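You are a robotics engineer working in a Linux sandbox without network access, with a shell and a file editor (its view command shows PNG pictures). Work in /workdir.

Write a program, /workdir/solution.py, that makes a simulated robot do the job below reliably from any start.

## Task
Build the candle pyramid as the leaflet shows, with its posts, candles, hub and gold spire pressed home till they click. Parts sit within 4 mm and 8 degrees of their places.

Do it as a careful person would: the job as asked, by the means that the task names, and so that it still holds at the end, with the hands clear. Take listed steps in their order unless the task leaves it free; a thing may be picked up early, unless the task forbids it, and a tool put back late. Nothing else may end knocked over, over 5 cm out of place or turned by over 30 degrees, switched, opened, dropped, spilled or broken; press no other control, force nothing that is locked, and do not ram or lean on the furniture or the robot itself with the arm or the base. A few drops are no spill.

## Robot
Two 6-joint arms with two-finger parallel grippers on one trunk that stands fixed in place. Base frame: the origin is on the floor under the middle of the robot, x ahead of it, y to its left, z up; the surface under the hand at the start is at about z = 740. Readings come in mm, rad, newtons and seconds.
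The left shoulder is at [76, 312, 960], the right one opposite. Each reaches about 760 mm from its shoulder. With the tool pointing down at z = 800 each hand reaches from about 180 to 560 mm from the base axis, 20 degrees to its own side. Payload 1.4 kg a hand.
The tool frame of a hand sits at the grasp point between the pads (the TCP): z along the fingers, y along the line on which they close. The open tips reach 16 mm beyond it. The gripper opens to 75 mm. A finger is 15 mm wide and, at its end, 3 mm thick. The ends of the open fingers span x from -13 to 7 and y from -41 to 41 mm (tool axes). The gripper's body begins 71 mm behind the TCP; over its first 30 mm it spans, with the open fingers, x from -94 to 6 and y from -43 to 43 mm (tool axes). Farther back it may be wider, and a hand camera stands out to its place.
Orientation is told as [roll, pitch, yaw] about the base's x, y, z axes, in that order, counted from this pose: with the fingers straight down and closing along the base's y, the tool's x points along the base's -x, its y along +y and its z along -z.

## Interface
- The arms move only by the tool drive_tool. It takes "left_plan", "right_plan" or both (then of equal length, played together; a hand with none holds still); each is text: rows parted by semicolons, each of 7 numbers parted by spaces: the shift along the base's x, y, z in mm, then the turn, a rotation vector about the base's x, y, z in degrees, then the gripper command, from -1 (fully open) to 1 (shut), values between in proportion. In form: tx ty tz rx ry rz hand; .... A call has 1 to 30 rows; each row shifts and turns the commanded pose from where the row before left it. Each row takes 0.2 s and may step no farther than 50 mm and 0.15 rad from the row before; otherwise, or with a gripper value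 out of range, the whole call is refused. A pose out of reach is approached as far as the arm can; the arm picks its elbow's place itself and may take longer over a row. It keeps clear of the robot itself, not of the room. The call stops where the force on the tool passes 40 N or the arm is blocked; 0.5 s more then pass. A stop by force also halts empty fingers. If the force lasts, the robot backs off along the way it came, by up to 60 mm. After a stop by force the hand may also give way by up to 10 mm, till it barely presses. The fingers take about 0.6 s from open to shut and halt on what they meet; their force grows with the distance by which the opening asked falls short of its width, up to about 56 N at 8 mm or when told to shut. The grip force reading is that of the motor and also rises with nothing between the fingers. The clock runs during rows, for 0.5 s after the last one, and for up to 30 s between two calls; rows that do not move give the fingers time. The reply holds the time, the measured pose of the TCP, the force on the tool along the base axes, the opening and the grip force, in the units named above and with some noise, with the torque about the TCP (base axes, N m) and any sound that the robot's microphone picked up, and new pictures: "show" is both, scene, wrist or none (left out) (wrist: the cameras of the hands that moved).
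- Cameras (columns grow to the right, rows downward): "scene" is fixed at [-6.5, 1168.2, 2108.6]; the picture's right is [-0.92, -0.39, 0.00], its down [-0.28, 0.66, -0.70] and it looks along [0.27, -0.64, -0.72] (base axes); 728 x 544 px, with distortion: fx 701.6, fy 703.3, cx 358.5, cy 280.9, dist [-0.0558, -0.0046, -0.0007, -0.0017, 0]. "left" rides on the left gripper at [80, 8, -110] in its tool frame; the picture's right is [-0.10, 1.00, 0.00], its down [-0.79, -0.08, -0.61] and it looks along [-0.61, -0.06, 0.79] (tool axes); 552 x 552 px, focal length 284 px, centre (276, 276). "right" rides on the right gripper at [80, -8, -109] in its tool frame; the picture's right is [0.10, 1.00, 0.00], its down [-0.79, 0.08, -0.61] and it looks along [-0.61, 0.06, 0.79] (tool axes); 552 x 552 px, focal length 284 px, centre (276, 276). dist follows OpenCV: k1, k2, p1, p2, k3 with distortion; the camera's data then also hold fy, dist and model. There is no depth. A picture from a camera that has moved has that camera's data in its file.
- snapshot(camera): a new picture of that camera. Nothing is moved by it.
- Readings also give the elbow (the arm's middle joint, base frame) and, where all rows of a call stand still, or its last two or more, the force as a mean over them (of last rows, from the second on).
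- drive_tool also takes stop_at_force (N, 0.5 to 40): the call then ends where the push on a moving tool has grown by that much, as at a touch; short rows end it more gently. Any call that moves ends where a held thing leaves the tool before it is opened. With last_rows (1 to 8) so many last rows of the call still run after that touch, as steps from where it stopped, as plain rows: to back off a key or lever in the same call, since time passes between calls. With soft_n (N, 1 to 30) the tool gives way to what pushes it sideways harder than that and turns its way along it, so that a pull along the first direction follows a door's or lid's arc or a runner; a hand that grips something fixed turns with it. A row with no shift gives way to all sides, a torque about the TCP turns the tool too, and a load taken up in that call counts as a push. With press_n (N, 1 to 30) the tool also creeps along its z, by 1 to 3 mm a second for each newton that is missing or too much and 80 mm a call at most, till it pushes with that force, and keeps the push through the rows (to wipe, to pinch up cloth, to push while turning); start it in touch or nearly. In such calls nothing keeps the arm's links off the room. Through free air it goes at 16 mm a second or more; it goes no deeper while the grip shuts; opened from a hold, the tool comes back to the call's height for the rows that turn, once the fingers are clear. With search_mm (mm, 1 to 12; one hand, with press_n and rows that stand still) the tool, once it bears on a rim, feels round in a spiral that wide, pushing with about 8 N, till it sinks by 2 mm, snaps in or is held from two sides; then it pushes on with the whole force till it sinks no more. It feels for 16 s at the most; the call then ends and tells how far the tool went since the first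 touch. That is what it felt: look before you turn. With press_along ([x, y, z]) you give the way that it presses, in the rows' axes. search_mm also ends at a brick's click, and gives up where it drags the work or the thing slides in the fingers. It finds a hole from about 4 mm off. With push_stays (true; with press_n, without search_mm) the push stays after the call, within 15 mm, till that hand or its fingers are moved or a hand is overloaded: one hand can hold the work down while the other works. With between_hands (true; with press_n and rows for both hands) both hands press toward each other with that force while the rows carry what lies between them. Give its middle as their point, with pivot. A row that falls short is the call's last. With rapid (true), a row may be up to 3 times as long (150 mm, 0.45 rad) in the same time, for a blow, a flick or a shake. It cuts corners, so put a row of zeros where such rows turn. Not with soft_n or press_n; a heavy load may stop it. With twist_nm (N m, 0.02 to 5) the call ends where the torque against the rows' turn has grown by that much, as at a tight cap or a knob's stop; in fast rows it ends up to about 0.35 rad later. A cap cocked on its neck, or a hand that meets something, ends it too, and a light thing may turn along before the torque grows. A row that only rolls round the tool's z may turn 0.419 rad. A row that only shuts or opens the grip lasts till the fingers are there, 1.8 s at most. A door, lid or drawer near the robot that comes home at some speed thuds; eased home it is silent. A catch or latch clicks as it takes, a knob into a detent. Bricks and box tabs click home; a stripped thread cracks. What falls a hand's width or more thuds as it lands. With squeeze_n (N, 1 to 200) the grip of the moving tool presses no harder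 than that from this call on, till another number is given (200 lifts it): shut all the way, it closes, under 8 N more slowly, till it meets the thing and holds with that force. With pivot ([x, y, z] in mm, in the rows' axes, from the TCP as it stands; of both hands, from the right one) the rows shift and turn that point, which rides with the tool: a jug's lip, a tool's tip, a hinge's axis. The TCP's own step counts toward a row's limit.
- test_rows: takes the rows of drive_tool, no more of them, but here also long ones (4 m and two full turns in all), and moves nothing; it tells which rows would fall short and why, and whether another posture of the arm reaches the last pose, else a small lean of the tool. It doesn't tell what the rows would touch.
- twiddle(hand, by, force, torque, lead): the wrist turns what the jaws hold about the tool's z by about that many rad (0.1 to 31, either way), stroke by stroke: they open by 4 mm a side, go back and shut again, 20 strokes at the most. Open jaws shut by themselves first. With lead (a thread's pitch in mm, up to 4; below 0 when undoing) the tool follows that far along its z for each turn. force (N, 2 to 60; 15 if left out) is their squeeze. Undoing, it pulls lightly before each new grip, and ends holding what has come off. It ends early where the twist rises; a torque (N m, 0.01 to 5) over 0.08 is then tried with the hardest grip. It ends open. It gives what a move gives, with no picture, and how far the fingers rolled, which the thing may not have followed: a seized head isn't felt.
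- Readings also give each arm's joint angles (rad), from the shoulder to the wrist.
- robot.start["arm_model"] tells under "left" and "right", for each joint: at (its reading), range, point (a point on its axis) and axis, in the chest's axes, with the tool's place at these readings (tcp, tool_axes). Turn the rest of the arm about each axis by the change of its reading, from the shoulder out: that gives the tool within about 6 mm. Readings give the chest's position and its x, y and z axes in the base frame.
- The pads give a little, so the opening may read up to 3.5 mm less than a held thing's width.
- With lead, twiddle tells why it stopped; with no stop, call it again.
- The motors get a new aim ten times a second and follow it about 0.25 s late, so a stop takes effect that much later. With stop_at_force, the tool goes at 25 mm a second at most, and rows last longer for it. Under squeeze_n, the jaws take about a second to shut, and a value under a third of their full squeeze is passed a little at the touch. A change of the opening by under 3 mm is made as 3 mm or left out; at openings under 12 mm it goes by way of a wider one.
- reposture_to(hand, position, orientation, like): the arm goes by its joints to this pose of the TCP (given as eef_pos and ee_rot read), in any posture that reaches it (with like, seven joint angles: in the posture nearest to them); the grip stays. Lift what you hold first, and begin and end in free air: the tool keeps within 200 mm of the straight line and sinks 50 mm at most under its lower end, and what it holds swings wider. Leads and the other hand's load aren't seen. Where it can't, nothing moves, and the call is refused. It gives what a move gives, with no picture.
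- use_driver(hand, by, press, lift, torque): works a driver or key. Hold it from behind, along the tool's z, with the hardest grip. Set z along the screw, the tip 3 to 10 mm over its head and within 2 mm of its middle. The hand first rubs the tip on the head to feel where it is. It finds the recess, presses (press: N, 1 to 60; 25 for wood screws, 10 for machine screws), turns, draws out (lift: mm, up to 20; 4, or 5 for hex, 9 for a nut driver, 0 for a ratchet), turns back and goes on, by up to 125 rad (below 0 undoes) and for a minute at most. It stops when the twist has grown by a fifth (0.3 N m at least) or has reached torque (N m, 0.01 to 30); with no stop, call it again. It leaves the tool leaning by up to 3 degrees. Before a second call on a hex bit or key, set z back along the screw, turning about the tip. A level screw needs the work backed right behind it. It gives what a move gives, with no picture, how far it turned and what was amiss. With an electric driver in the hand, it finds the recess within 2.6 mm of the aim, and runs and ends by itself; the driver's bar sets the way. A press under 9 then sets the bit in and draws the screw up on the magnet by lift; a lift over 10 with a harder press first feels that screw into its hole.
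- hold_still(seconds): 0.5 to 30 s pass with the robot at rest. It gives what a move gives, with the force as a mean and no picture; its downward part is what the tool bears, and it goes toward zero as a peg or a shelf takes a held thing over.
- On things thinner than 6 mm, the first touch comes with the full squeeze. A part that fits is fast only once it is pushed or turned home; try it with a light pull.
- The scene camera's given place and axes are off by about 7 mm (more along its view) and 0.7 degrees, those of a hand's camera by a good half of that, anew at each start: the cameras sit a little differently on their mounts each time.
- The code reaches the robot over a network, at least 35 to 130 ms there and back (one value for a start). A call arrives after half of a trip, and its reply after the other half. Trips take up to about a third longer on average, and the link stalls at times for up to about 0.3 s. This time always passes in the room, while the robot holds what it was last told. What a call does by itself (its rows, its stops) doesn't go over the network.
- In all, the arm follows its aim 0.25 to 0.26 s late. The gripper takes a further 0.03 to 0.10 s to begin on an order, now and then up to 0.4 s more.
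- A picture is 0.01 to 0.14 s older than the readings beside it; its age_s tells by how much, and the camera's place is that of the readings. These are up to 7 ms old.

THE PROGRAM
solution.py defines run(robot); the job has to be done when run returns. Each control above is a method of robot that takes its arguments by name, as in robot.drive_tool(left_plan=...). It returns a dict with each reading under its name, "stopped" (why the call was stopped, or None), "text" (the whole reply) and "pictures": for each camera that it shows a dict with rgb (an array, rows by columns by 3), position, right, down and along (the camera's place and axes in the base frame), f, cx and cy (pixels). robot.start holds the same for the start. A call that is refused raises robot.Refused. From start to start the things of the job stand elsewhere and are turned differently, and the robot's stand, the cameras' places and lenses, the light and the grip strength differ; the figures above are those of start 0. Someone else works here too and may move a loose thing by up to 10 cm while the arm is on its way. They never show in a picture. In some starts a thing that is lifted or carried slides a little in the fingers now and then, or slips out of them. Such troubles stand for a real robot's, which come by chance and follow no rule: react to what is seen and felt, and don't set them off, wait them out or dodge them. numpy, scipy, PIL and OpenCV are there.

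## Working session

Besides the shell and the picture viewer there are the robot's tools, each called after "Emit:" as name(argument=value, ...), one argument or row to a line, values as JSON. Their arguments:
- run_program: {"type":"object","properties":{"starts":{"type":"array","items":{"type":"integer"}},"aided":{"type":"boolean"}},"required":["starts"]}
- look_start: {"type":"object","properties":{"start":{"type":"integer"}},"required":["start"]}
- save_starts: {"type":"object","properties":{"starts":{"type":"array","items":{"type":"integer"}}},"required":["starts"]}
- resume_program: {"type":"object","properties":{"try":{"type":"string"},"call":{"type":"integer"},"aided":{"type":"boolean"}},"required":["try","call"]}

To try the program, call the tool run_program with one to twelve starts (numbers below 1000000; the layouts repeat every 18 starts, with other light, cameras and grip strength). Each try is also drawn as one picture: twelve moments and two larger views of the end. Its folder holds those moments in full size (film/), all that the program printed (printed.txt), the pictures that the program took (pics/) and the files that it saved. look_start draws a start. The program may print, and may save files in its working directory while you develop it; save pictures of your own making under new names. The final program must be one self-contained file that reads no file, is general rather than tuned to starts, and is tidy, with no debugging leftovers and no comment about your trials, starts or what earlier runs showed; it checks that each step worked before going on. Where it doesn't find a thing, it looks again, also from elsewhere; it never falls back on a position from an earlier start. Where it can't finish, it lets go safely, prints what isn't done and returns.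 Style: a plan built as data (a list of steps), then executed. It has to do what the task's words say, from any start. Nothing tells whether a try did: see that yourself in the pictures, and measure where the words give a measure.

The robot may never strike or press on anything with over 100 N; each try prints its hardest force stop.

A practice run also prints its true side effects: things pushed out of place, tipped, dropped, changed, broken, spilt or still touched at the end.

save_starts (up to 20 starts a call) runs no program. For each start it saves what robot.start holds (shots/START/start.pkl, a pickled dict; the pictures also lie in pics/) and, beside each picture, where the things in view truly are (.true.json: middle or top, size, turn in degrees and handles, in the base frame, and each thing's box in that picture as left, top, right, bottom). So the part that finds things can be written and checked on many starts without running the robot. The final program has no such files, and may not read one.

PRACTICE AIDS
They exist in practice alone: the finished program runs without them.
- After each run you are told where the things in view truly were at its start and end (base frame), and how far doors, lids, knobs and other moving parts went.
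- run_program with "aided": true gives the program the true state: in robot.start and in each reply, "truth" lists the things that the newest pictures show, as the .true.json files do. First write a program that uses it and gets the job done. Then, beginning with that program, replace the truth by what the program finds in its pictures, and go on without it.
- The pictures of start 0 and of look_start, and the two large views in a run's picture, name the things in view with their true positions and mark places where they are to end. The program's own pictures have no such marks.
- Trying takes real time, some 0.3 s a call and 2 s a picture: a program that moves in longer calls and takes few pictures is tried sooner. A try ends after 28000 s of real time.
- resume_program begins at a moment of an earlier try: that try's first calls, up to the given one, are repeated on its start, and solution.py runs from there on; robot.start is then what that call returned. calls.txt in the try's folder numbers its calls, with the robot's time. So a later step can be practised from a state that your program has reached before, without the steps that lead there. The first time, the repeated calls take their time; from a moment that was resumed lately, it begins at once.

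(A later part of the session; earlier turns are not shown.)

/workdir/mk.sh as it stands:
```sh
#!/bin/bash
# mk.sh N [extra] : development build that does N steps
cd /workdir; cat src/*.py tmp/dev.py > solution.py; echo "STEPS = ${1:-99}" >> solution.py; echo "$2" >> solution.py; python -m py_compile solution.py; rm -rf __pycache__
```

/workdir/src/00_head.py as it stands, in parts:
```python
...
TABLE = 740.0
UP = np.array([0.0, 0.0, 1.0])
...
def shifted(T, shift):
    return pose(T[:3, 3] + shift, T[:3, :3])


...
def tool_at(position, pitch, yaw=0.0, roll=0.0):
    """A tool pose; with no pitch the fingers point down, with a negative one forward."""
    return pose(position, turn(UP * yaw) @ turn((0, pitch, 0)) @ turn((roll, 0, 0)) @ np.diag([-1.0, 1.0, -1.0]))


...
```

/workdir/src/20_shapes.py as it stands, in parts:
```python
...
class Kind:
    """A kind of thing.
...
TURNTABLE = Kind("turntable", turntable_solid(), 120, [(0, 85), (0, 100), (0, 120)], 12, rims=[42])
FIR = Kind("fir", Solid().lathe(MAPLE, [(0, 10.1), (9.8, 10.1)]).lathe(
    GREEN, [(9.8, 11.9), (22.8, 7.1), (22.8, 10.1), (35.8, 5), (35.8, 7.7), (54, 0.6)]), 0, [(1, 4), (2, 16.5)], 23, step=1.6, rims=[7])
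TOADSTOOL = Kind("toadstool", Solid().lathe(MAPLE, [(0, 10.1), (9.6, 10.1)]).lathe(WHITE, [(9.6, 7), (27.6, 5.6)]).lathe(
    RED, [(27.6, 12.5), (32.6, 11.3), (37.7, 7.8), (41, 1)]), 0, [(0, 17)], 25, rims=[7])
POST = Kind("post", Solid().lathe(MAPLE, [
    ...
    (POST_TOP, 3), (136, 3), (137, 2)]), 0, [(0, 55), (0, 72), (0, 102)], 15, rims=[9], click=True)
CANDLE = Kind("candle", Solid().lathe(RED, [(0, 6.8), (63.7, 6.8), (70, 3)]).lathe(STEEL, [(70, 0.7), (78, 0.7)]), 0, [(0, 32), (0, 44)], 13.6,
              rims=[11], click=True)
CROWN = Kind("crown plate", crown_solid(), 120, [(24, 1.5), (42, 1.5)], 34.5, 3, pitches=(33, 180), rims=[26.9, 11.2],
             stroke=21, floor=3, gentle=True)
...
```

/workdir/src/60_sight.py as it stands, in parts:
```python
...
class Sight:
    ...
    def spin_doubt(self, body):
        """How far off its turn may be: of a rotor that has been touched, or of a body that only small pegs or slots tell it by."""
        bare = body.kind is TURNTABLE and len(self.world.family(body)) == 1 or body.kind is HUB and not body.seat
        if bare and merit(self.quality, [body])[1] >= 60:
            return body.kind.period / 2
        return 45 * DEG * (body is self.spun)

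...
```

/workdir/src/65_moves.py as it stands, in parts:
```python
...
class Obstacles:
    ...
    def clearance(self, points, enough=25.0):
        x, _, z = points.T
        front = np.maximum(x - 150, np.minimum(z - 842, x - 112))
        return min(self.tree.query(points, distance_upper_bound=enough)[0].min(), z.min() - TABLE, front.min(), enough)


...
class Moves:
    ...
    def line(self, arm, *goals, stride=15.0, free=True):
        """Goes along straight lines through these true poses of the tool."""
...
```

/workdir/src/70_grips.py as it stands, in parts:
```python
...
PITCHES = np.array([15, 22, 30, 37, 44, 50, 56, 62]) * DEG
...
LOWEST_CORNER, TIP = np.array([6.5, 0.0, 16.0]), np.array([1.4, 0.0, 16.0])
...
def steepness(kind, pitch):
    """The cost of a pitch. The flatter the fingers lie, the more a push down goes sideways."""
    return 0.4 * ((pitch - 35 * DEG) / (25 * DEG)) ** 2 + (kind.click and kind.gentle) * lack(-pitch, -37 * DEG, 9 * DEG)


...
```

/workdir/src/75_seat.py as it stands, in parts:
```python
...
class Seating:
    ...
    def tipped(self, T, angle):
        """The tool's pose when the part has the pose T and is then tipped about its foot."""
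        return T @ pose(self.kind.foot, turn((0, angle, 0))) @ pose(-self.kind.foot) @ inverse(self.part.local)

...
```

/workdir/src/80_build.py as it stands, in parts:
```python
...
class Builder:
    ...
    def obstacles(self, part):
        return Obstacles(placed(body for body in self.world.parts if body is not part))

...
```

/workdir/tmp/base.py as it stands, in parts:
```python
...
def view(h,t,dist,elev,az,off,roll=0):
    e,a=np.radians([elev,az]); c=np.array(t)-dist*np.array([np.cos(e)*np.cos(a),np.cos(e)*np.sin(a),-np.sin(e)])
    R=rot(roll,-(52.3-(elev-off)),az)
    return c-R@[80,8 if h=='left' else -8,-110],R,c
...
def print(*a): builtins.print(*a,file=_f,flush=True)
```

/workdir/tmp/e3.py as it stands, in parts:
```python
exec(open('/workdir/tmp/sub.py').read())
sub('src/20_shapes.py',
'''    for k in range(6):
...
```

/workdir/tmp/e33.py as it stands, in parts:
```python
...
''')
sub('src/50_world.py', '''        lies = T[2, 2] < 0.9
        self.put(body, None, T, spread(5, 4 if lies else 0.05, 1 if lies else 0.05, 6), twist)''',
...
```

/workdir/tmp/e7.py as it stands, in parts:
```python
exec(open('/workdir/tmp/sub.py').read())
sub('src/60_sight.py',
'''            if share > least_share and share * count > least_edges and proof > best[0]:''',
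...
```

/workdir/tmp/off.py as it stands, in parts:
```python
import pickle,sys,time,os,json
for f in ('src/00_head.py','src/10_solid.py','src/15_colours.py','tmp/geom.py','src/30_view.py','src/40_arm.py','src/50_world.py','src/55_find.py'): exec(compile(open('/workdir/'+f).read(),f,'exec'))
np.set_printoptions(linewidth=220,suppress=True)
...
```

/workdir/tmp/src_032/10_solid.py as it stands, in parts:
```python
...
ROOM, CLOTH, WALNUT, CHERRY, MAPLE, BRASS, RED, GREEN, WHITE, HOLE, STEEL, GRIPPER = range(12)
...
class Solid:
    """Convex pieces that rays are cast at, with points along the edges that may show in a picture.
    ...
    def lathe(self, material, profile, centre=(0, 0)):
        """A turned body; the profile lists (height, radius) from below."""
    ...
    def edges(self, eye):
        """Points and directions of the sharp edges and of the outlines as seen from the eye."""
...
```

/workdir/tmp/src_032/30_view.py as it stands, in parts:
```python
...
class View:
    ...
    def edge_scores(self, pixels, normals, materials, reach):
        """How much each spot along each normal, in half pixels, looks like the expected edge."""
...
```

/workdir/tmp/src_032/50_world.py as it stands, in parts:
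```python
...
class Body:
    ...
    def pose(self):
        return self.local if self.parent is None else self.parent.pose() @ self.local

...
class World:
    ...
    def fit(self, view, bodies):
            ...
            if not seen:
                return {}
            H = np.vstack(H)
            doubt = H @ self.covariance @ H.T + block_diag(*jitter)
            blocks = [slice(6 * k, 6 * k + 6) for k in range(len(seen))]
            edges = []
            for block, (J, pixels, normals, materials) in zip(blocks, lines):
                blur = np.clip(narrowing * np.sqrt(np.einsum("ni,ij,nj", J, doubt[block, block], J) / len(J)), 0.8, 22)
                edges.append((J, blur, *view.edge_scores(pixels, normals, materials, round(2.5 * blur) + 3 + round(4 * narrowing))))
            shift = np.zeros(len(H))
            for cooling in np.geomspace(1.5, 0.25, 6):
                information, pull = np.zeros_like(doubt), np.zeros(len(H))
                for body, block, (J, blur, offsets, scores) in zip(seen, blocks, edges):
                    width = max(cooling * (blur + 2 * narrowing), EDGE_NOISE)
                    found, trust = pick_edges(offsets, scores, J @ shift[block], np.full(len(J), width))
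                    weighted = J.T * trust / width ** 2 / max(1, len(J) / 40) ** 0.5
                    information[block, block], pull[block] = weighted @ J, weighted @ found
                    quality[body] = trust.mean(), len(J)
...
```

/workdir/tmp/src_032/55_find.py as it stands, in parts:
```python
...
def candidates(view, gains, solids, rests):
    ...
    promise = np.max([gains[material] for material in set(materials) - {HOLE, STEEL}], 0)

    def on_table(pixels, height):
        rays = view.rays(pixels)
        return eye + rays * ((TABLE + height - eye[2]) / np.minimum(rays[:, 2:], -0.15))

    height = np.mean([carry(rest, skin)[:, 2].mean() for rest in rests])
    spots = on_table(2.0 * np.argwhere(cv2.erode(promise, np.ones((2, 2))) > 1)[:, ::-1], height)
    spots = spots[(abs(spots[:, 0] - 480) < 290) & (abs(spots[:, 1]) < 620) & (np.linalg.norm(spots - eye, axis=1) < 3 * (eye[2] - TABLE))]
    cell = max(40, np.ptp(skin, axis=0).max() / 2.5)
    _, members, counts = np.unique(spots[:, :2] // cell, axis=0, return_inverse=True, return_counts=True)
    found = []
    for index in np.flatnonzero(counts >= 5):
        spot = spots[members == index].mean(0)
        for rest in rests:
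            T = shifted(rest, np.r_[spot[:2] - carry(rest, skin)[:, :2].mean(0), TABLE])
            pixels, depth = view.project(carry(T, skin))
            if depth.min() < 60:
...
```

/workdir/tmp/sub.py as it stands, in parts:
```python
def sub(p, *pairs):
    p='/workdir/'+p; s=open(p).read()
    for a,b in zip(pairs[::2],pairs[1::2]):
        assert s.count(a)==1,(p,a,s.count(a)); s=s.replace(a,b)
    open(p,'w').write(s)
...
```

```bash
cd /workdir && cat src/70_grips.py src/75_seat.py src/90_plan.py src/95_run.py
```

```text
# ---------------------------------------------------------------- choosing grips

PITCHES = np.array([15, 22, 30, 37, 44, 50, 56, 62]) * DEG
ACROSS = np.array([(56, 0), (62, 0), (75, 0), (90, 0), (110, 0), (122, 0), (134, 0),
                   (60, 180), (75, 180), (90, 180), (120, 180)]) * DEG      # for a part that has fallen over: pitch, roll
LOWEST_CORNER, TIP = np.array([6.5, 0.0, 16.0]), np.array([1.4, 0.0, 16.0])
AWKWARD = 9.0       # the cost of a move from which on another way is sought


@cache
def grips(kind):
    """Tool poses in a part's frame, by hold and pitch and then by heading, and a cost for each."""
    tools, costs = [], []
    for rank, (forward, height) in enumerate(kind.holds):
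        choices = [(tool_at((forward - 1, 0, height), -pitch) @ pose(-LOWEST_CORNER), steepness(kind, pitch)) for pitch in PITCHES]
        if kind.rolls:
            tip = pose(UP * max(4.5, kind.width / 6) - TIP)
            choices += [(tool_at(UP * (height + 7), -pitch) @ at(0, 0, 0, roll) @ tip, 1.5) for pitch, roll in ACROSS]
        for tool, cost in choices:
            foot = carry(inverse(tool), -UP * 10) - (80, 0, -110)
            aslant = np.arccos(unit(foot) @ (-0.61, 0, 0.79))
            tools.append([at(0, 0, 0, np.pi * (2 * k / kind.headings + (forward < 0))) @ tool for k in range(kind.headings)])
            costs.append(kind.step * rank + cost + min(lack(-aslant, -32 * DEG, 12 * DEG), 3))
    return np.array(tools), np.array(costs)


def steepness(kind, pitch):
    """The cost of a pitch. The flatter the fingers lie, the more a push down goes sideways."""
    return 0.4 * ((pitch - 35 * DEG) / (25 * DEG)) ** 2 + (kind.click and kind.gentle) * lack(-pitch, -37 * DEG, 9 * DEG)


def lack(value, enough, scale):
    return (np.maximum(enough - value, 0) / scale) ** 2


def hover_height(kind, T, tool):
    """How far over its grip the hand has to be for the fingertips to clear the part."""
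    return max(45.0, carry(T, kind.solid.skin)[:, 2].max() - tool[2, 3] + 36)


class Access:
    """The cost for an arm of each grip on a part that has the pose T. Collisions are checked on demand."""

    def __init__(self, arm, kind, T, obstacles, margin, choices=None):
        self.pose, self.obstacles, self.own = T, obstacles, Obstacles([(kind.solid, T)])
        self.grips, costs = choices or grips(kind)
        self.fingers, self.body = gripper_points(min(kind.width + 2 * margin, OPENING))
        error = arm.effects @ arm.errors
        tools = pose(-error[:3]) @ T @ self.grips
        tools[..., :3, :3] = turn(-error[3:]) @ tools[..., :3, :3]
        angles, over = arm.solve(tools), arm.solve(pose(UP * 70) @ tools @ pose(R=turn((0, kind.lean, 0))))
        slack = np.minimum(arm.slack(angles), arm.slack(over) + 0.04)
        self.cost = costs[:, None] + 2 * lack(slack, 0.3, 0.25) + lack(slack, 0.08, 0.03)
        self.cost += 0.6 * (angles[..., 4] - np.pi / 2) ** 2 + 0.2 * angles[..., 5] ** 2
        pitch = np.arccos(-self.grips[..., 2, 2].clip(-1, 1))
        self.cost += AWKWARD * (T[2, 3] > TABLE + 50) * (pitch != pitch.clip(*kind.pitches))
        for failed in arm.failed:
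            near = np.linalg.norm(tools[..., :2, 3] - failed[:2, 3], axis=-1) < 30
            self.cost += 3 * near * np.exp(((tools[..., :3, :3] * failed[:3, :3]).sum((-1, -2)) - 3) / (13 * DEG) ** 2)
        self.cost[(slack < (0 if choices else 0.06)) | (tools[..., 2, 2] > -0.2)] = np.inf
        self.checked = np.zeros(self.cost.shape, bool)

    def check(self, index):
        if self.checked[index]:
            return
        self.checked[index] = True
        tool = self.pose @ self.grips[index]
        fingers, body = carry(tool, self.fingers), carry(tool, self.body)
        near = self.obstacles.clearance(np.vstack([fingers + UP * lift for lift in (0, 8, 20)]), 8)
        far = near > 0.8 and min(self.own.clearance(body) + 4, *(self.obstacles.clearance(body + UP * lift) for lift in (0, 25, 50)))
        self.cost[index] += np.inf if far < 7 else lack(near, 7, 5) + 2 * lack(far, 22, 14)

    def best(self):
        while True:
            index = np.unravel_index(self.cost.argmin(), self.cost.shape)
            if self.checked[index] or self.cost[index] == np.inf:
                return self.cost[index], self.grips[index]
            self.check(index)


def best_grip(pick, place, period, bound=np.inf):
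    """The cost of the cheapest grip that suits both ends, and that grip. From the bound on, a cost counts as endless."""
    rows, headings = pick.cost.shape
    stride = max(1, round(headings * period / (2 * np.pi)))
    while True:
        alike = place.cost.reshape(rows, -1, stride)
        total = pick.cost + np.tile(alike.min(1), headings // stride)
        row, side = np.unravel_index(total.argmin(), total.shape)
        other = alike[row, :, side % stride].argmin() * stride + side % stride
        if total.min() >= bound:
            return np.inf, None
        if pick.checked[row, side] and place.checked[row, other]:
            return total.min(), pick.grips[row, side]
        place.check((row, other))
        if place.cost[row, other] < np.inf:
            pick.check((row, side))


# ---------------------------------------------------------------- setting a held part in its seat

SPOTS = np.mgrid[-6:6.1:0.3, -5.1:5.2:0.3].reshape(2, -1).T     # outward from the arm's foot, and sideways
PRESS = (7, 12, 16, 20, 25, 30)                                 # newtons
SLIDE = 2.5                                                     # how far a part may slide in the fingers on its way
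TOUCHES = 20


class Seating:
    """The held part, and the seat on the host that it is to go into."""

    def __init__(self, builder, arm, host, seat):
        self.moves, self.builder, self.arm, self.host, self.seat = builder.moves, builder, arm, host, seat
        self.part, self.kind = arm.load, arm.load.kind
        # From a rim: how far over it the part waits, how far under it a touch is aimed, and from where on it is in.
        self.hover, self.dip, self.past = (2.5, 4.0, 1.6) if self.kind.gentle else (1.8, 5.5, 2.7)
        T = host.pose() @ seat
        x, y = unit(T[:2, 0] if self.kind.lean else T[:2, 3] - arm.foot)
        self.outward = np.array([[x, -y], [y, x]])

    def goal(self, height, aside=(0, 0)):
        """The tool's pose that holds the part over its seat."""
        T = shifted(self.host.pose() @ self.seat, np.r_[self.outward @ aside, height])
        return self.tipped(T, self.kind.lean)

    def tipped(self, T, angle):
        """The tool's pose when the part has the pose T and is then tipped about its foot."""
        return T @ pose(self.kind.foot, turn((0, angle, 0))) @ pose(-self.kind.foot) @ inverse(self.part.local)

    def offset(self):
        """Where the part's foot is from its seat: outward, sideways and up."""
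        way = carry(self.part.pose(), self.kind.foot) - carry(self.host.pose() @ self.seat, self.kind.foot)
        return np.r_[way[:2] @ self.outward, way[2]]

    def foot(self):
        return carry(self.part.local, self.kind.foot)

    def look(self, slide=0.0):
        self.builder.look_at_load(self.arm, slide, self.host)

    def caught(self, starts):
        """For each place of touching down, the chance of dropping into a seat that lies at each spot.

        An arm that is held up on its way down slides outward, so a touch on a firm host sweeps a short line.
        """
        way, (middle, half) = SPOTS - np.reshape(starts, (-1, 1, 2)), (0.3, 1.0) if self.kind.gentle else (1.2, 1.9)
        return 0.8 * np.exp(-((way[..., 0] - middle) / half) ** 4 - (way[..., 1] / self.kind.play) ** 2)

    def insert(self):
        kind, planned = self.kind, self.goal(0)
        self.moves.travel(self.arm, self.goal(kind.rims[0] + 24))
        if kind.gentle and self.builder.base in self.host.chain():
            self.builder.stand_by((self.host.pose() @ self.seat)[:3, 3] + UP * kind.rims[0])
        self.look(SLIDE)
        if np.linalg.norm(gap_between(planned, self.goal(0))[:2]) > 25:
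            raise Trouble(f"the {self.host.kind.name} has been moved")
        if kind.gentle:
            self.moves.swoop(self.arm, self.goal(kind.rims[0] + 16), 8)
        for rim, floor in zip(kind.rims, (*np.add(kind.rims[1:], 2), kind.floor)):
            self.enter(rim, floor)

    def wait_over(self, rim, aside):
        """Brings the part down to just over a rim. Once it is past a higher rim, it stays under that one."""
        goal = self.goal(rim + self.hover, aside)
        if rim == self.kind.rims[0]:
            self.moves.swoop(self.arm, goal, self.kind.stroke)
        else:
            self.moves.line(self.arm, shifted(goal, UP * 5.5), goal, stride=4)
        self.look()
        if self.offset()[2] > rim + self.hover + 8:
            raise Trouble(f"the {self.kind.name} is caught above its seat")

    def enter(self, rim, floor):
        """Touches down where the seat is likeliest, given the pictures and the misses, till the part is past the rim."""
        sight, depth = unit(self.arm.camera.pose()[:2, 2]) @ self.outward, 0.75 if self.builder.watcher else 1.1
        belief = (1 + ((SPOTS @ sight / depth) ** 2 + (SPOTS @ (-sight[1], sight[0]) / 0.6) ** 2) / 4) ** -3
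        for _ in range(TOUCHES):
            chances = self.caught(SPOTS) @ belief
            for patience in (0.7, 0.55, 0.3, 0):
                self.wait_over(rim, SPOTS[chances.argmax()])
                sweep = self.caught(self.offset()[:2])[0]
                if sweep @ belief > patience * chances.max() or self.offset()[2] < rim - 3:
                    break
            self.lower(rim - self.dip)
            if self.offset()[2] > rim - 3.5 and not self.kind.gentle:
                self.moves.coax(self.arm, self.foot(), 5)
            self.builder.shake(self.host)
            if self.offset()[2] < rim - self.past:
                if self.kind.lean:
                    self.moves.line(self.arm, self.tipped(shifted(self.part.pose(), -UP * 3), -self.kind.lean), stride=3, free=False)
                self.sink(floor)
                if self.offset()[2] < rim - 4.5 or self.sticks(rim):
                    return
            belief *= 1 - sweep
        raise Trouble(f"the {self.kind.name} does not go into its seat")

    def sticks(self, rim):
        """Whether a part that is held up shows to be in so far that a lift would tug at its host."""
        if self.kind.lean or not self.kind.gentle:
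            return False
        self.look()
        return self.offset()[2] < rim - 3

    def lower(self, height, back=0.0):
        way = self.offset()[2] - height
        if way > 0:
            goal = shifted(self.arm.pose(), -np.r_[self.outward[:, 0] * back, way])
            self.moves.line(self.arm, goal, stride=2 + way / 12, free=False)

    def sink(self, floor):
        """Lowers the part till it is down or is held up; by short stages, if it must not be dragged aside."""
        first, stalls, gentle = self.offset(), 0, self.kind.gentle
        for _ in range(8):
            out, _, height = self.offset()
            if height < floor + 2.5 or stalls > gentle or gentle and out > max(first[0], 0) + 2:
                return
            self.lower(max(floor, height - (5.5 if gentle else 99)), np.clip(out - first[0], -1, 1))
            stalls = stalls + 1 if self.offset()[2] > height - 1.2 else 0

    def bottom_out(self):
        """Works the part down to the bottom. One that has to click is pressed harder till it does."""
        kind, world, height = self.kind, self.builder.world, np.inf
        while not world.clicked() and kind.floor + 2.5 + 2 * kind.click < self.offset()[2] < height - 0.3:
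            height = self.offset()[2]
            if kind.gentle:
                self.moves.push(self.arm, 3, self.foot())
            else:
                self.moves.coax(self.arm, self.foot(), min(height + 3, 9))
        if not kind.click and not kind.gentle:
            self.moves.push(self.arm, 3, self.foot())
        for force in PRESS if kind.click else ():
            *aside, height = self.offset()
            if world.clicked() or world.popped or height > 4 + force / 3 or np.linalg.norm(aside) > 7 + force / 2:
                return
            self.moves.push(self.arm, force, self.foot())


# ---------------------------------------------------------------- the plan

class Step:
    """An action of the builder. To fit is to set a part of some kind in a seat on its host."""

    def __init__(self, action, kind=None, host=None, seat=np.eye(4)):
        self.action, self.kind, self.host, self.seat = action, kind, host, seat

    def __str__(self):
        return f"{self.action} the {self.kind.name}" if self.kind else self.action


HUB_SEAT = at(0, 0, SHAFT_TOP, 30 * DEG)
VANE_SEATS = [at(0, 0, HUB_TOP, k * 60 * DEG) @ at(SLOT, 0, 0) @ IN_SLOT for k in (1, 2, 3, 4, 5, 0)]
PLAN = [
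    Step("calibrate"),
    Step("survey"),
    Step("fit", TURNTABLE, BASE, at(0, 0, WASHER_TOP, -40 * DEG)),
    Step("fit", TOADSTOOL, TURNTABLE, at(*PEGS[1], DISC_TOP)),
    *(Step("fit", FIR, TURNTABLE, at(*PEGS[k], DISC_TOP)) for k in (0, 2)),
    Step("aim", VANE, TURNTABLE, HUB_SEAT @ VANE_SEATS[0]),
    *(Step("fit", POST, BASE, at(*HOLES[k], BASE_TOP)) for k in (2, 0, 1)),
    *(Step("fit", CANDLE, BASE, at(*CUPS[k], 21.6)) for k in (2, 0, 1)),
    Step("fit", CROWN, BASE, at(0, 0, BASE_TOP + POST_TOP)),
    Step("fit", HUB, TURNTABLE, HUB_SEAT),
    *(Step("fit", VANE, HUB, seat) for seat in VANE_SEATS),
    Step("replace", VANE_RACK),
    Step("fit", SPIRE, HUB, at(0, 0, HUB_TOP)),
    Step("align", TURNTABLE),
    Step("finish"),
]


TRIES = 8


def carry_out(builder, step):
    """Does one step; after a trouble it recovers and tries again. Returns the trouble that it gave up on."""
    trouble = None
    builder.begin(step)
    for _ in range(TRIES):
        try:
            if trouble:
                builder.recover(getattr(trouble, "suspect", None))
            builder.secure()
            getattr(builder, step.action)(step)
            return None
        except (Trouble, builder.moves.robot.Refused) as error:
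            trouble = error
            print(f"{step}: {error}")
    return trouble


def run(robot):
    builder = Builder(robot)
    for index, step in enumerate(PLAN):
        if carry_out(builder, step):
            print("Not done: " + ", ".join(map(str, PLAN[index:])))
            carry_out(builder, Step("finish"))
            return
    print("Not done: a post is not home." if builder.world.popped else "The pyramid is built.")
```

```bash
cd /workdir && sed -n 1,270p src/80_build.py
```

```text
# ---------------------------------------------------------------- building

PICK_MARGINS = (7.0, 5.5, 4.0)              # of each open finger from the part, as its neighbours allow
PLACE_MARGIN, STRADDLE_MARGIN = 3.0, 4.0
RELEASE = 2 * PLACE_MARGIN + 1.5            # by how much the fingers open to let go
ROOMY = 352.0                               # from this x on, the robot's own front does not hinder a grip on a vane

# Views of the table: the point looked at, the distance, the elevation and the turn from the arm's own direction.
SURVEY = [((470, -330), 400, 50, 0), ((500, -120), 430, 44, -12), ((460, -30), 370, 58, 14),
          ((470, 330), 400, 50, 0), ((350, 210), 330, 66, 8), ((500, 120), 430, 44, 12), ((460, 30), 370, 58, -14)]
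SEARCH = [((x, side * y), 340, elevation, side * aside) for elevation, aside in ((62, 15), (50, -22))
          for x in (350, 470, 590) for y in (60, 240, 430) for side in (1, -1)]


def viewpoint(arm, target, distance, elevation, side=0.0):
    """The tool pose from which the camera sees a point, well below the fingertips; a flatter one if that is out of reach."""
    azimuth = bearing(target[:2] - arm.foot) + side * DEG
    eye = target - distance * turn(UP * azimuth) @ turn((0, elevation * DEG, 0))[:, 0]
    tool = tool_at(eye, (elevation - 72) * DEG, azimuth) @ pose(-arm.camera.local[:3, 3])
    if elevation > 35 and arm.slack(arm.angles_for(tool)) < 0.02:
        return viewpoint(arm, target, distance, elevation - 4, side)
    return tool


def cheapest(plans):
    return min(plans, key=lambda plan: plan[0])


class Builder:
    def __init__(self, robot):
        self.world = World(robot.start)
        self.sight, self.moves = Sight(robot, self.world), Moves(robot, self.world)
        self.arms = list(self.world.arms.values())
        self.base, self.rotor = self.world.all(BASE)[0], self.world.all(TURNTABLE)[0]
        self.rack, self.shoved = self.world.all(VANE_RACK)[0], 0.0
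        self.active, self.watcher = self.arms[0], None      # the arm that works, and one that is out to watch it
        self.step = self.kept = None                        # the step under way, and a part held through its last trouble

    def begin(self, step):
        self.step, self.kept = step, None
        for arm in self.arms:
            arm.failed = []

    # ------------------------------------------------------------ finding

    def home(self, arm):
        return tool_at((285, np.sign(arm.foot[1]) * 330, 1000), -15 * DEG)

    def nearer(self, point):
        return min(self.arms, key=lambda arm: np.linalg.norm(arm.foot - point[:2]))

    def use(self, arm):
        """Parks the other arm, if that one is still out."""
        other = self.world.arms[OTHER_HAND[arm.name]]
        if other in (self.active, self.watcher):
            self.moves.travel(other, self.home(other))
        self.active, self.watcher = arm, None

    def stand_by(self, target):
        """Brings the idle hand to where its camera sees a point from the side."""
        arm = self.world.arms[OTHER_HAND[self.active.name]]
        for distance in (290, 330, 370, 410):
            tool = viewpoint(arm, target, distance, 20)
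            if arm.slack(arm.angles_for(tool)) > 0.05:
                with suppress(Trouble):
                    self.watcher = arm
                    return self.moves.travel(arm, tool)

    def look(self, arm, part, *needed):
        if self.watcher:
            self.sight.watch(self.watcher, part)
        self.sight.look(arm, part, *needed)

    def missing(self):
        return [body for body in self.world.kit if body.parent is None and not body.found]

    def look_over(self, target, distance, elevation, side):
        """Looks at a point with the nearer hand, or with one that holds a part, and seeks there what is missing."""
        arm = next((arm for arm in self.arms if arm.load), self.nearer(target))
        self.use(arm)
        self.moves.travel(arm, viewpoint(arm, np.r_[target, TABLE][:3], distance, elevation, side))
        view = self.sight.look(arm)
        for body in self.missing():
            self.seek(view, body)

    def seek(self, view, body):
        """A part that has slipped or been knocked may also be caught over its seat, or lie on its side."""
        step, kind, sight = self.step, body.kind, self.sight
        rack, seat = body.stock
        if rack and sight.confirm(view, body, rack, [rack.pose() @ seat]):
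            return
        if step.kind is kind and step.host:
            host = self.world.all(step.host)[0]
            spins = np.arange(-60, 60, 15) * DEG if kind is CROWN else [0]
            guesses = [step.seat] + [step.seat @ at(0, 0, rim, spin) for rim in kind.rims for spin in spins]
            if sight.confirm(view, body, host, [host.pose() @ T for T in guesses]):
                return
        rests = (standing(kind) if kind.stands else []) + (fallen(kind) if kind.rolls and step.action == "fit" else [])
        if rests:
            sight.locate(view, body, rests)

    def calibrate(self, step):
        """Learns how the cameras sit, and brings both hands to their waiting places."""
        for arm in self.arms:
            self.sight.calibrate(arm)
            self.moves.glide(arm, [arm.angles_for(self.home(arm))])

    def survey(self, step):
        """Looks over the table with both hands."""
        for view in SURVEY:
            self.look_over(*view)
        self.search()

    def search(self):
        """Looks for what is missing from more and more places, beginning where it was last."""
        for body in self.missing():
            last = body.pose()[:2, 3]
            for view in sorted(SEARCH, key=lambda view: np.linalg.norm(view[0] - last) - 6 * view[2]):
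                if not body.found:
                    with suppress(Trouble):
                        self.look_over(*view)
            if not body.found:
                raise Trouble(f"the {body.kind.name} is not to be seen")

    # ------------------------------------------------------------ choosing

    def obstacles(self, part):
        return Obstacles(placed(body for body in self.world.parts if body is not part))

    def carry_plan(self, part, start, goal, bound=np.inf):
        """The cheapest (cost, arm, grip) that takes a part from one pose to another."""
        obstacles, kind, best = self.obstacles(part), part.kind, (np.inf, None, None)
        for arm in self.arms:
            pick, place = Access(arm, kind, start, obstacles, PICK_MARGINS[-1]), Access(arm, kind, goal, obstacles, PLACE_MARGIN)
            cost, grip = best_grip(pick, place, kind.period, min(bound, best[0]))
            best = cheapest([best, (cost, arm, grip)])
        return best

    def place_plan(self, arm, goal):
        """The cost of holding the part, as it lies in the fingers, at the goal, and its best turn there."""
        part, kind = arm.load, arm.load.kind
        spins = np.arange(0, 2 * np.pi - 0.01, kind.period or 5 * DEG)
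        choices = np.array([[at(0, 0, 0, spin) @ inverse(part.local) for spin in spins]]), np.zeros(1)
        cost, grip = Access(arm, kind, goal, self.obstacles(part), PLACE_MARGIN, choices).best()
        return cost, grip @ part.local

    def parts_plan(self, parts, goal, bound=np.inf):
        """The cheapest (cost, arm, grip, part) that brings one of the parts to a pose."""
        best = (np.inf, None, None, None)
        for part in parts:
            best = cheapest([best, (*self.carry_plan(part, part.pose(), goal, min(bound, best[0])), part)])
        return best

    def best_rotor_turn(self, parts, host, seat):
        """The turn of the rotor after which a seat on it is easiest to fill: in line with the arm and the axis.

        A vane's slot lies a little ahead of that line, which leaves reach for turning on to the next one.
        """
        local, axis, best = self.rotor.local, self.rotor.pose()[:2, 3], (AWKWARD + 3, 0.0)
        if parts[0].kind is VANE:
            return wrap(bearing(axis - self.nearer(self.rack.pose()[:2, 3]).foot) + 15 * DEG - heading(host.pose() @ seat))
        for angle in sorted(np.arange(-180, 180, 12) * DEG, key=abs):
            effort = (angle != 0) * 0.5 + abs(angle) / 3
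            self.rotor.local = at(0, 0, 0, angle) @ local
            goal = host.pose() @ seat
            cost, arm, _, _ = self.parts_plan(parts, goal, best[0] - effort)
            if arm:
                aslant = bearing(goal[:2, 3] - axis) - bearing(axis - arm.foot)
                best = min(best, (cost + effort + 2 * np.sin(aslant) ** 2, angle))
        self.rotor.local = local
        return best[1]

    def best_shove(self, vanes):
        """How far to push the rack away so that these vanes are easy to grip, short of touching anything else."""
        family = self.world.family(self.rack)
        others = Obstacles(placed(body for body in self.world.parts if body not in family))
        cloud = np.vstack([carry(T, solid.skin) for solid, T in placed(family)])
        wanted, way = ROOMY - min(vane.pose()[0, 3] for vane in vanes), 0
        while way < wanted and others.tree.query(cloud + self.rack.pose()[:3, 0] * (way + 3))[0].min() > 12:
            way += 3
        return way

    def stops(self, part):
        """Poses on free spots of the table in which the part can be left for a moment, the handiest first."""
        yaws = heading(part.pose()) + np.array([0] if part.kind.headings > 3 else [0, 40, -40]) * DEG
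        rests = [at(0, 0, 0, yaw) for yaw in yaws] + (lying(part.kind)[::3] if lies(part.pose()) else [])
        reach = np.linalg.norm(carry(rests[-1], part.solid.skin)[:, :2], axis=1).max()
        spots = np.mgrid[290:620:40, -460:440:40, TABLE:TABLE + 1].reshape(3, -1).T
        room = self.obstacles(part).tree.query(spots + UP * 10)[0] - reach
        costs = np.hypot(spots[:, 0] - 350, spots[:, 1] / 2) / 100 + lack(room, 70, 25)
        return [shifted(T, spots[index]) for index in np.argsort(costs) if room[index] > 15 for T in rests]

    # ------------------------------------------------------------ handling

    def shake(self, host):
        """After a touch, the host may have slid a little and the rotor may have turned."""
        self.world.loosen(host.chain()[-1], spread(0.4, 0, 0, 0.25))
        if self.rotor in host.chain():
            self.world.loosen(self.rotor, spread(0.15, 0.25, 0, 3))
            self.sight.spun = self.rotor

    def sighted(self, arm, part, grip, planned):
        """The tool's pose for a grip on a part, after a look. It has to be near the planned one."""
        self.sight.look(arm, part)
        goal = part.pose() @ grip
        if np.linalg.norm(gap_between(planned, goal) * (1, 1, 1, 60, 60, 60)) > 16:
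            raise Trouble(f"the {part.kind.name} has been moved")
        return goal

    def reach(self, arm, part, grip, opening):
        """Brings the open fingers down on both sides of a part."""
        moves, kind = self.moves, part.kind
        self.use(arm)
        arm.opening = min(opening, OPENING)
        planned = part.pose() @ grip
        moves.travel(arm, shifted(planned, UP * hover_height(kind, part.pose(), planned)))
        goal = self.sighted(arm, part, grip, planned)
        moves.line(arm, shifted(goal, UP * 40), shifted(goal, UP * 14))
        goal = self.sighted(arm, part, grip, goal)
        moves.settle(arm, shifted(goal, UP * 14), (2.8, 2.8, 8))
        moves.line(arm, goal)
        if moves.settle(arm, goal, 2.0) > 2:
            raise Trouble(f"the fingers do not get round the {kind.name}", part)

    def take(self, arm, part, grip):
        """Closes the fingers on a part."""
        obstacles, tool = self.obstacles(part), part.pose() @ grip

        def room(margin):
            fingers, _ = gripper_points(part.kind.width + 2 * margin)
            return min(margin, obstacles.clearance(carry(tool, fingers)) + 2)

        self.reach(arm, part, grip, part.kind.width + 2 * max(PICK_MARGINS, key=room))
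        self.moves.grip(arm, 0.0)
        if not -7 < arm.gap - part.kind.width < 6:
            raise Trouble(f"the fingers missed the {part.kind.name}", part)

    def hold(self, arm, part, grip):
        self.take(arm, part, grip)
        self.world.hand_over(part, arm, np.array([0.4, 1.0, 0.4, 0.015, 0.015, 0.015]))
        arm.load = part

    def pick(self, arm, part, grip):
        self.hold(arm, part, grip)
        self.moves.rise(arm, part.kind.rims[0] + 22)
        self.look_at_load(arm, SLIDE)

    def look_at_load(self, arm, slide, *needed):
        if arm.gap < arm.load.kind.width - 7:
            raise Trouble(f"the {arm.load.kind.name} has slipped out")
        self.world.loosen(arm.load, spread(0.15, 0.4, 0.15 + slide), arm.load.local)
        self.look(arm, arm.load, *needed)

    def let_go(self, arm, parent):
        """The held part stays where it is, on this parent."""
        part = arm.load
        self.moves.relax(arm)
        self.world.hand_over(part, parent, spread(0.8, 1.0))
        arm.load = None
        self.moves.grip(arm, arm.gap + RELEASE)
        self.moves.rise(arm, hover_height(part.kind, part.pose(), arm.pose()))
        self.look(arm, part)

    def set_down(self, arm, T):
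        """Sets the held part on the table."""
        part = arm.load
        T = T @ self.place_plan(arm, T)[1]
        self.moves.travel(arm, shifted(T, UP * 24) @ inverse(part.local))
```

```bash
cd /workdir && sed -n 271,530p src/80_build.py
```

```text
        with suppress(Trouble):
            self.look_at_load(arm, SLIDE)
        self.moves.swoop(arm, shifted(T, UP * 2) @ inverse(part.local), 10)
        self.moves.line(arm, shifted(arm.pose(), UP * (T[2, 3] - part.pose()[2, 3] - 2)), stride=2, free=False)
        self.let_go(arm, None)
        if not lies(T):
            self.world.put(part, None, at(*part.pose()[:2, 3], TABLE, heading(part.pose())), spread(2, 0.05, 0.05, 2))

    def relay(self, parts, goal):
        """Takes one of the parts to a place on the table from which a hand can bring it to the goal."""
        best = (2 * AWKWARD, None)
        for rank, stop in enumerate(T for T in self.stops(parts[0]) if parts[0].kind.stands or lies(T)):
            if best[0] < 3 + rank / 10:
                break
            onward = self.carry_plan(parts[0], stop, goal, min(AWKWARD, best[0] - 0.5))[0]
            if onward < np.inf:
                cost, *plan = self.parts_plan(parts, stop, best[0] - onward)
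                best = cheapest([best, (cost + onward, *plan, stop)])
        if best[1]:
            _, arm, grip, part, stop = best
            self.pick(arm, part, grip)
            self.set_down(arm, stop)

    def shove(self, way):
        """Slides the vane rack along its own x, with both open fingers against one of its long sides."""
        moves, rack, side = self.moves, self.rack, np.sign(way)
        arm = self.nearer(rack.pose()[:2, 3])
        touch = tool_at((RACK_SIDES[0] - 21 if way > 0 else RACK_SIDES[1] + 7, 0, 21), 0)
        self.use(arm)
        arm.opening = OPENING
        moves.travel(arm, rack.pose() @ at(-7 * side, 0, 60) @ touch)
        self.sight.look(arm, rack)
        moves.line(arm, rack.pose() @ at(-7 * side, 0, 60) @ touch, rack.pose() @ at(-7 * side, 0, 0) @ touch)
        before, lead = rack.pose(), 0.0
        for _ in range(2):
            moves.line(arm, before @ at(way + lead, 0, 0) @ touch, stride=5, free=False)
            made, _, lifted = (inverse(before) @ arm.pose() @ inverse(touch))[:3, 3]
            made -= 0.9 * lifted * (way > 0)    # the fingers' slanting edges ride up
            lead = np.clip(way - made, -30, 30)
        rack.local, self.shoved = before @ at(made, 0, 0), self.shoved + made
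        self.world.loosen(rack, spread(3, 0, 0, 2))
        moves.line(arm, *(rack.pose() @ at(-9 * side, 0, height) @ touch for height in (3, 60)))
        self.sight.look(arm, rack)

    def misfit(self, part, host, seat):
        """By how much a part is aside from its seat, above it, and tilted. The crown plate's holes count, too."""
        gap = gap_between(alike(part.kind, host.pose() @ seat, part.pose()), part.pose())
        holes = (part.kind is CROWN) * gap[5] * HOLES[0, 0]
        return np.linalg.norm([*gap[:2], holes]), gap[2], np.linalg.norm(gap[3:5])

    def turn_rotor(self, yaw, tolerance):
        """Turns the turntable, with all that it carries, to this angle on the base."""
        for _ in range(8):
            wanted = wrap(yaw - heading(self.rotor.local))
            if abs(wanted) < tolerance:
                return
            strokes = int(abs(wanted) / (95 * DEG)) + 1
            plans = (self.stroke_plan(wanted / count) for count in (strokes, strokes + 1, 2 * strokes + 2))
            plan = next((plan for plan in plans if plan[0] < AWKWARD), None)
            if plan is None:
                raise Trouble("no hand can turn the turntable")
            self.stroke(*plan[1:])
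        raise Trouble("the turntable does not turn as it should")

    def stroke_plan(self, angle):
        """The cheapest (cost, arm, grip, handle, way to hold it, angle) that turns the rotor by this angle."""
        vanes, hubs = ([body for body in self.world.all(kind) if body.seat] for kind in (VANE, HUB))
        handles = [(vane, way) for vane in vanes for way in STRADDLES] or [(body, body.kind) for body in hubs or [self.rotor]]
        local, plans = self.rotor.local, []
        for handle, way in handles:
            ends = []
            for self.rotor.local in (local @ at(0, 0, 0, angle), local):
                obstacles = self.obstacles(handle)
                ends.append([Access(arm, way, handle.pose(), obstacles, PLACE_MARGIN + 1) for arm in self.arms])
            for arm, end, start in zip(self.arms, *ends):
                cost, grip = best_grip(start, end, 2 * np.pi)
                plans.append((cost + 1.5 * (arm is not self.active), arm, grip, handle, way, angle))
        return cheapest(plans)

    def stroke(self, arm, grip, handle, way, angle):
        """Takes the rotor round by a handle. A vane is only straddled, so that nothing tugs at the shaft."""
        moves, rotor = self.moves, self.rotor
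        touch, lag = np.sign(angle) * np.array(STRADDLES.get(way, (0, 0))) * DEG
        if way in STRADDLES:
            self.reach(arm, handle, grip, way.width + 2 * STRADDLE_MARGIN)
        else:
            self.take(arm, handle, grip)
        axis, tool = pose(rotor.pose()[:3, 3]), arm.pose()
        steps = np.linspace(0, angle + lag, int(abs(angle + lag) / (6 * DEG)) + 2)[1:]
        moves.line(arm, *(axis @ at(0, 0, 0, a) @ inverse(axis) @ tool for a in (*steps, angle + lag - touch)), free=False)
        rotor.local = rotor.local @ at(0, 0, 0, gap_between(tool, arm.pose())[5] - lag + touch)
        self.shake(rotor)
        if way not in STRADDLES:
            moves.relax(arm)
            moves.grip(arm, arm.gap + RELEASE)
        moves.rise(arm, hover_height(handle.kind, handle.pose(), arm.pose()))
        self.sight.look(arm, handle)

    def spare(self, kind):
        """The parts of a kind that are still to be fitted; one that has fallen or is on the pyramid goes first."""
        parts = [body for body in self.world.all(kind) if not body.seat]
        return [body for body in parts if self.base in body.chain() or lies(body.pose())] or parts

    def fetch(self, step, host):
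        """Picks up a part in such a way that it can be brought to the step's seat."""
        parts = self.spare(step.kind)
        if self.rotor in host.chain() and step.seat[:2, 3].any() and not lies(parts[0].pose()):
            self.aim(step)
        cost = self.parts_plan(parts, host.pose() @ step.seat)[0]
        if cost > 2.5 and parts[0].parent is self.rack and (way := self.best_shove(parts)) > 8:
            self.shove(way)
        elif cost > AWKWARD:
            self.relay(parts, host.pose() @ step.seat)
        cost, arm, grip, part = self.parts_plan(parts, host.pose() @ step.seat)
        if cost == np.inf:
            raise Trouble(f"no hand can bring the {step.kind.name} to its seat")
        self.pick(arm, part, grip)

    def bring(self, step, host):
        """Sets the held part, or else one that is fetched, in the step's seat. Returns that part."""
        if not self.active.load:
            self.fetch(step, host)
        arm, part = self.active, self.active.load
        cost, spin = self.place_plan(arm, host.pose() @ step.seat)
        if cost == np.inf:
            self.put_aside(arm)
            raise Trouble(f"the {part.kind.name} lay badly in the fingers")
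        seating = Seating(self, arm, host, step.seat @ spin)
        seating.insert()
        seating.bottom_out()
        self.let_go(arm, host)
        return part

    def press_down(self, part, host, seat):
        """Takes hold of a part that is in its seat but not at the bottom of it, and works it down."""
        cost, arm, grip = self.carry_plan(part, part.pose(), part.pose())
        if cost == np.inf:
            raise Trouble(f"no hand can get at the {part.kind.name}")
        self.hold(arm, part, grip)
        Seating(self, arm, host, alike(part.kind, seat, inverse(host.pose()) @ part.pose())).bottom_out()
        self.let_go(arm, host)

    def press_on(self, part, spot):
        """Presses on a spot of a part with the shut fingers, harder and harder till something snaps."""
        world, moves, obstacles = self.world, self.moves, self.obstacles(part)
        cost, grip, arm = cheapest((*Access(arm, SPOT, part.pose() @ spot, obstacles, 0).best(), arm) for arm in self.arms)
        if cost == np.inf:
            return
        self.use(arm)
        arm.opening, popped = 0.0, world.popped
        moves.travel(arm, part.pose() @ spot @ at(0, 0, 20) @ grip)
        self.sight.look(arm, part)
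        moves.swoop(arm, part.pose() @ spot @ at(0, 0, 3) @ grip, 10)
        moves.line(arm, shifted(arm.pose(), -UP * 5), stride=2, free=False)
        for force in PRESS[:-1]:
            if world.popped == popped:
                moves.push(arm, force, LOWEST_CORNER)
        moves.relax(arm)
        moves.rise(arm, 15)

    def is_home(self, part, host, seat):
        aside, height, tilt = self.misfit(part, host, seat)
        return self.world.clicked() if part.kind.click else np.hypot(aside, height) < 3.2 and tilt < 15 * DEG

    def put_aside(self, arm):
        """Sets the held part back in its rack, or else on a free spot of the table."""
        rack, seat = arm.load.stock
        cost, spin = self.place_plan(arm, rack.pose() @ seat) if rack else (np.inf, None)
        if cost < AWKWARD:
            Seating(self, arm, rack, seat @ spin).insert()
            self.let_go(arm, rack)
            return
        stop = next((T for T in self.stops(arm.load) if self.place_plan(arm, T)[0] < 4), None)
        if stop is None:
            raise Trouble(f"there is no place to put the {arm.load.kind.name} down")
        self.set_down(arm, stop)

    # ------------------------------------------------------------ the steps

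    def aim(self, step):
        """Turns the rotor so that the step's seat is easy to fill."""
        angle = self.best_rotor_turn(self.spare(step.kind), self.world.all(step.host)[0], step.seat)
        self.turn_rotor(heading(self.rotor.local) + angle, 11 * DEG)

    def fit(self, step):
        """Fetches a part and sets it in its seat. One that is in there already is not lifted, only pressed down."""
        world, kind = self.world, step.kind
        host, part = world.all(step.host)[0], self.spare(kind)[0]
        aside, height, tilt = self.misfit(part, host, step.seat)
        if self.active.load or aside > 6 or not -6 < height < kind.rims[-1] - 3 or tilt > 20 * DEG:
            part = self.bring(step, host)
        elif not self.is_home(part, host, step.seat):
            self.press_down(part, host, step.seat)
        if not self.is_home(part, host, step.seat):
            raise Trouble(f"the {kind.name} is not home", part)
        part.seat, seat = step, host.pose() @ step.seat
        spin = wrap(heading(inverse(seat) @ part.pose()), kind.period or 1e-6)
        world.put(part, host, seat @ at(0, 0, 0, spin), spread(0.15, 0.1, 0.3, 2) if kind.click else spread(0.4, 0.7, 0.4, 2))

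    def replace(self, step):
        """Draws the vane rack back to where it stood."""
        if self.shoved > 15:
            self.shove(-self.shoved)

    def align(self, step):
        self.turn_rotor(heading(step.seat), 3.5 * DEG)

    def finish(self, step):
        """Leaves the hands empty and clear of the work."""
        self.moves.retreat(self.active, 30)
        self.use(self.active)
        if self.active.load:
            self.put_aside(self.active)
        self.moves.travel(self.active, self.home(self.active))

    def secure(self):
        """If a post has been levered out of its fit, presses on the crown plate over one post after the other."""
        crown = self.world.all(CROWN)[0]
        for spot in OVER_POSTS:
            if self.world.popped and crown.seat and not self.active.load:
                self.press_on(crown, spot)

    def recover(self, suspect):
        """Gets the hand clear, takes another look at the suspect, and finds what has been lost.

        A part that is still in the hand after two troubles is put aside, to be gripped anew.
        """
        arm = self.active
        arm.failed.append(arm.bound_for)
        self.moves.relax(arm)
        if arm.load and arm.gap < arm.load.kind.width - 7:
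            suspect, arm.load = arm.load, None
            self.world.lose(suspect)
        if not arm.load and arm.opening == 0:
            self.moves.grip(arm, max(arm.gap + 8, 30))
        self.moves.retreat(arm, 50)
        if suspect and suspect is not arm.load:
            place = suspect.pose()[:3, 3].clip((300, -480, TABLE), (620, 420, TABLE + 120))
            self.shake(suspect)
            if suspect.parent is None and suspect.kind.rolls:
                self.world.lose(suspect)
            self.look_over(place, 340, 55, 0)
            for body in suspect.chain()[::-1]:
                share, count = merit(self.sight.quality, [body])
                if not body.seat and share < SURE and (body is suspect or count >= 40):
                    self.world.lose(body)
                    break
        self.search()
        self.kept = None if arm.load is self.kept else arm.load
        if arm.load and not self.kept:
            self.put_aside(arm)
```

```bash
cd /workdir && python3 - <<'EOF'
exec(open('/workdir/tmp/sub.py').read())
sub('src/20_shapes.py',
'''FIR = Kind("fir", Solid().lathe(MAPLE, [(0, 10.1), (9.8, 10.1)]).lathe(
    GREEN, [(9.8, 11.9), (22.8, 7.1), (22.8, 10.1), (35.8, 5), (35.8, 7.7), (54, 0.6)]), 0, [(1, 4), (2, 16.5)], 23, step=1.6, rims=[7])
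''',
'''FIR = Kind("fir", Solid().lathe(MAPLE, [(0, 10.1), (9.8, 10.1)]).lathe(
    GREEN, [(9.8, 11.9), (22.8, 7.1), (22.8, 10.1), (35.8, 5), (35.8, 7.7), (54, 0.6)]),
    0, [(1, 4), (2, 16.5)], 23, step=1.6, rims=[7])
''',
'''CANDLE = Kind("candle", Solid().lathe(RED, [(0, 6.8), (63.7, 6.8), (70, 3)]).lathe(STEEL, [(70, 0.7), (78, 0.7)]), 0, [(0, 32), (0, 44)], 13.6,
              rims=[11], click=True)
''',
'''CANDLE = Kind("candle", Solid().lathe(RED, [(0, 6.8), (63.7, 6.8), (70, 3)]).lathe(STEEL, [(70, 0.7), (78, 0.7)]),
              0, [(0, 32), (0, 44)], 13.6, rims=[11], click=True)
''')
sub('src/50_world.py',
'''                edges.append((J, blur, *view.edge_scores(pixels, normals, materials, round(2.5 * blur) + 3 + round(4 * narrowing))))
''',
'''                reach = round(2.5 * blur) + 3 + round(4 * narrowing)
                edges.append((J, blur, *view.edge_scores(pixels, normals, materials, reach)))
''')
sub('src/55_find.py',
'''    spots = spots[(abs(spots[:, 0] - 480) < 290) & (abs(spots[:, 1]) < 620) & (np.linalg.norm(spots - eye, axis=1) < 3 * (eye[2] - TABLE))]
''',
'''    near = np.linalg.norm(spots - eye, axis=1) < 3 * (eye[2] - TABLE)
    spots = spots[near & (abs(spots[:, 0] - 480) < 290) & (abs(spots[:, 1]) < 620)]
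''')
sub('src/60_sight.py',
'''        """How far off its turn may be: of a rotor that has been touched, or of a body that only small pegs or slots tell it by."""
''',
'''        """How far off its turn may be: of a rotor that was touched, or of a body that only pegs or slots tell it by."""
''')
sub('src/70_grips.py',
'''        choices = [(tool_at((forward - 1, 0, height), -pitch) @ pose(-LOWEST_CORNER), steepness(kind, pitch)) for pitch in PITCHES]
''',
'''        choices = [(tool_at((forward - 1, 0, height), -pitch) @ pose(-LOWEST_CORNER), steepness(kind, pitch))
                   for pitch in PITCHES]
''',
'''        far = near > 0.8 and min(self.own.clearance(body) + 4, *(self.obstacles.clearance(body + UP * lift) for lift in (0, 25, 50)))
''',
'''        others = (self.obstacles.clearance(body + UP * lift) for lift in (0, 25, 50))
        far = near > 0.8 and min(self.own.clearance(body) + 4, *others)
''')
sub('src/75_seat.py',
'''                    self.moves.line(self.arm, self.tipped(shifted(self.part.pose(), -UP * 3), -self.kind.lean), stride=3, free=False)
''',
'''                    upright = self.tipped(shifted(self.part.pose(), -UP * 3), -self.kind.lean)
                    self.moves.line(self.arm, upright, stride=3, free=False)
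''')
s=open('src/30_view.py').read()
if not s.startswith('\n\n'):
    open('src/30_view.py','w').write('\n'+s)
EOF
cat src/*.py > tmp/final_check.py; python3 - <<'EOF'
import re
s=open('/workdir/tmp/final_check.py').read()
print(len(s.splitlines()))
print([m.start() for m in re.finditer(r'\n\n\n\n',s)])
for m in re.finditer(r'\n\n\n\n',s): print(repr(s[m.start()-60:m.end()+60]))
EOF
awk 'length>130{print FILENAME": "FNR": "length}' src/*.py
./mk.sh 99 "MAX_TROUBLES=24; MAX_CALLS=1200; FORCE_DROPS=False"; time python3 tmp/mock.py 0 2>&1 | tail -15
```

```text
2175
[8103, 25591, 33063]
'hows])\n        return np.vstack(points), np.vstack(tangents)\n\n\n\n# For each material: weight, mean and spread of its usual (r'
'offsets[rows, best], odds[rows, best] / (odds.sum(1) + 0.08)\n\n\n\n# ----------------------------------------------------------'
'orward(angles)[0], self.error_effects(angles) @ self.errors)\n\n\n\n# ----------------------------------------------------------'
0 calls 399 time 786.3000000000002 real 77.34455275535583
real	1m17.819s
user	1m22.664s
sys	0m0.424s
```

```bash
cd /workdir && python3 - <<'EOF'
import glob
fs=sorted(glob.glob('src/*.py'))
for i,f in enumerate(fs):
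    s=open(f).read().strip('\n')+'\n'
    if i: s='\n\n'+s
    open(f,'w').write(s)
EOF
cat src/*.py > tmp/final_check.py; python3 - <<'EOF'
import re
s=open('/workdir/tmp/final_check.py').read()
print(len(s.splitlines()))
print([m.start() for m in re.finditer(r'\n\n\n\n',s)])
EOF
./mk.sh 99 "MAX_TROUBLES=24; MAX_CALLS=1200; FORCE_DROPS=False"; tail -3 solution.py
```

```text
2172
[]
        note(traceback.format_exc()); print(traceback.format_exc()[-300:])
STEPS = 99
MAX_TROUBLES=24; MAX_CALLS=1200; FORCE_DROPS=False
```

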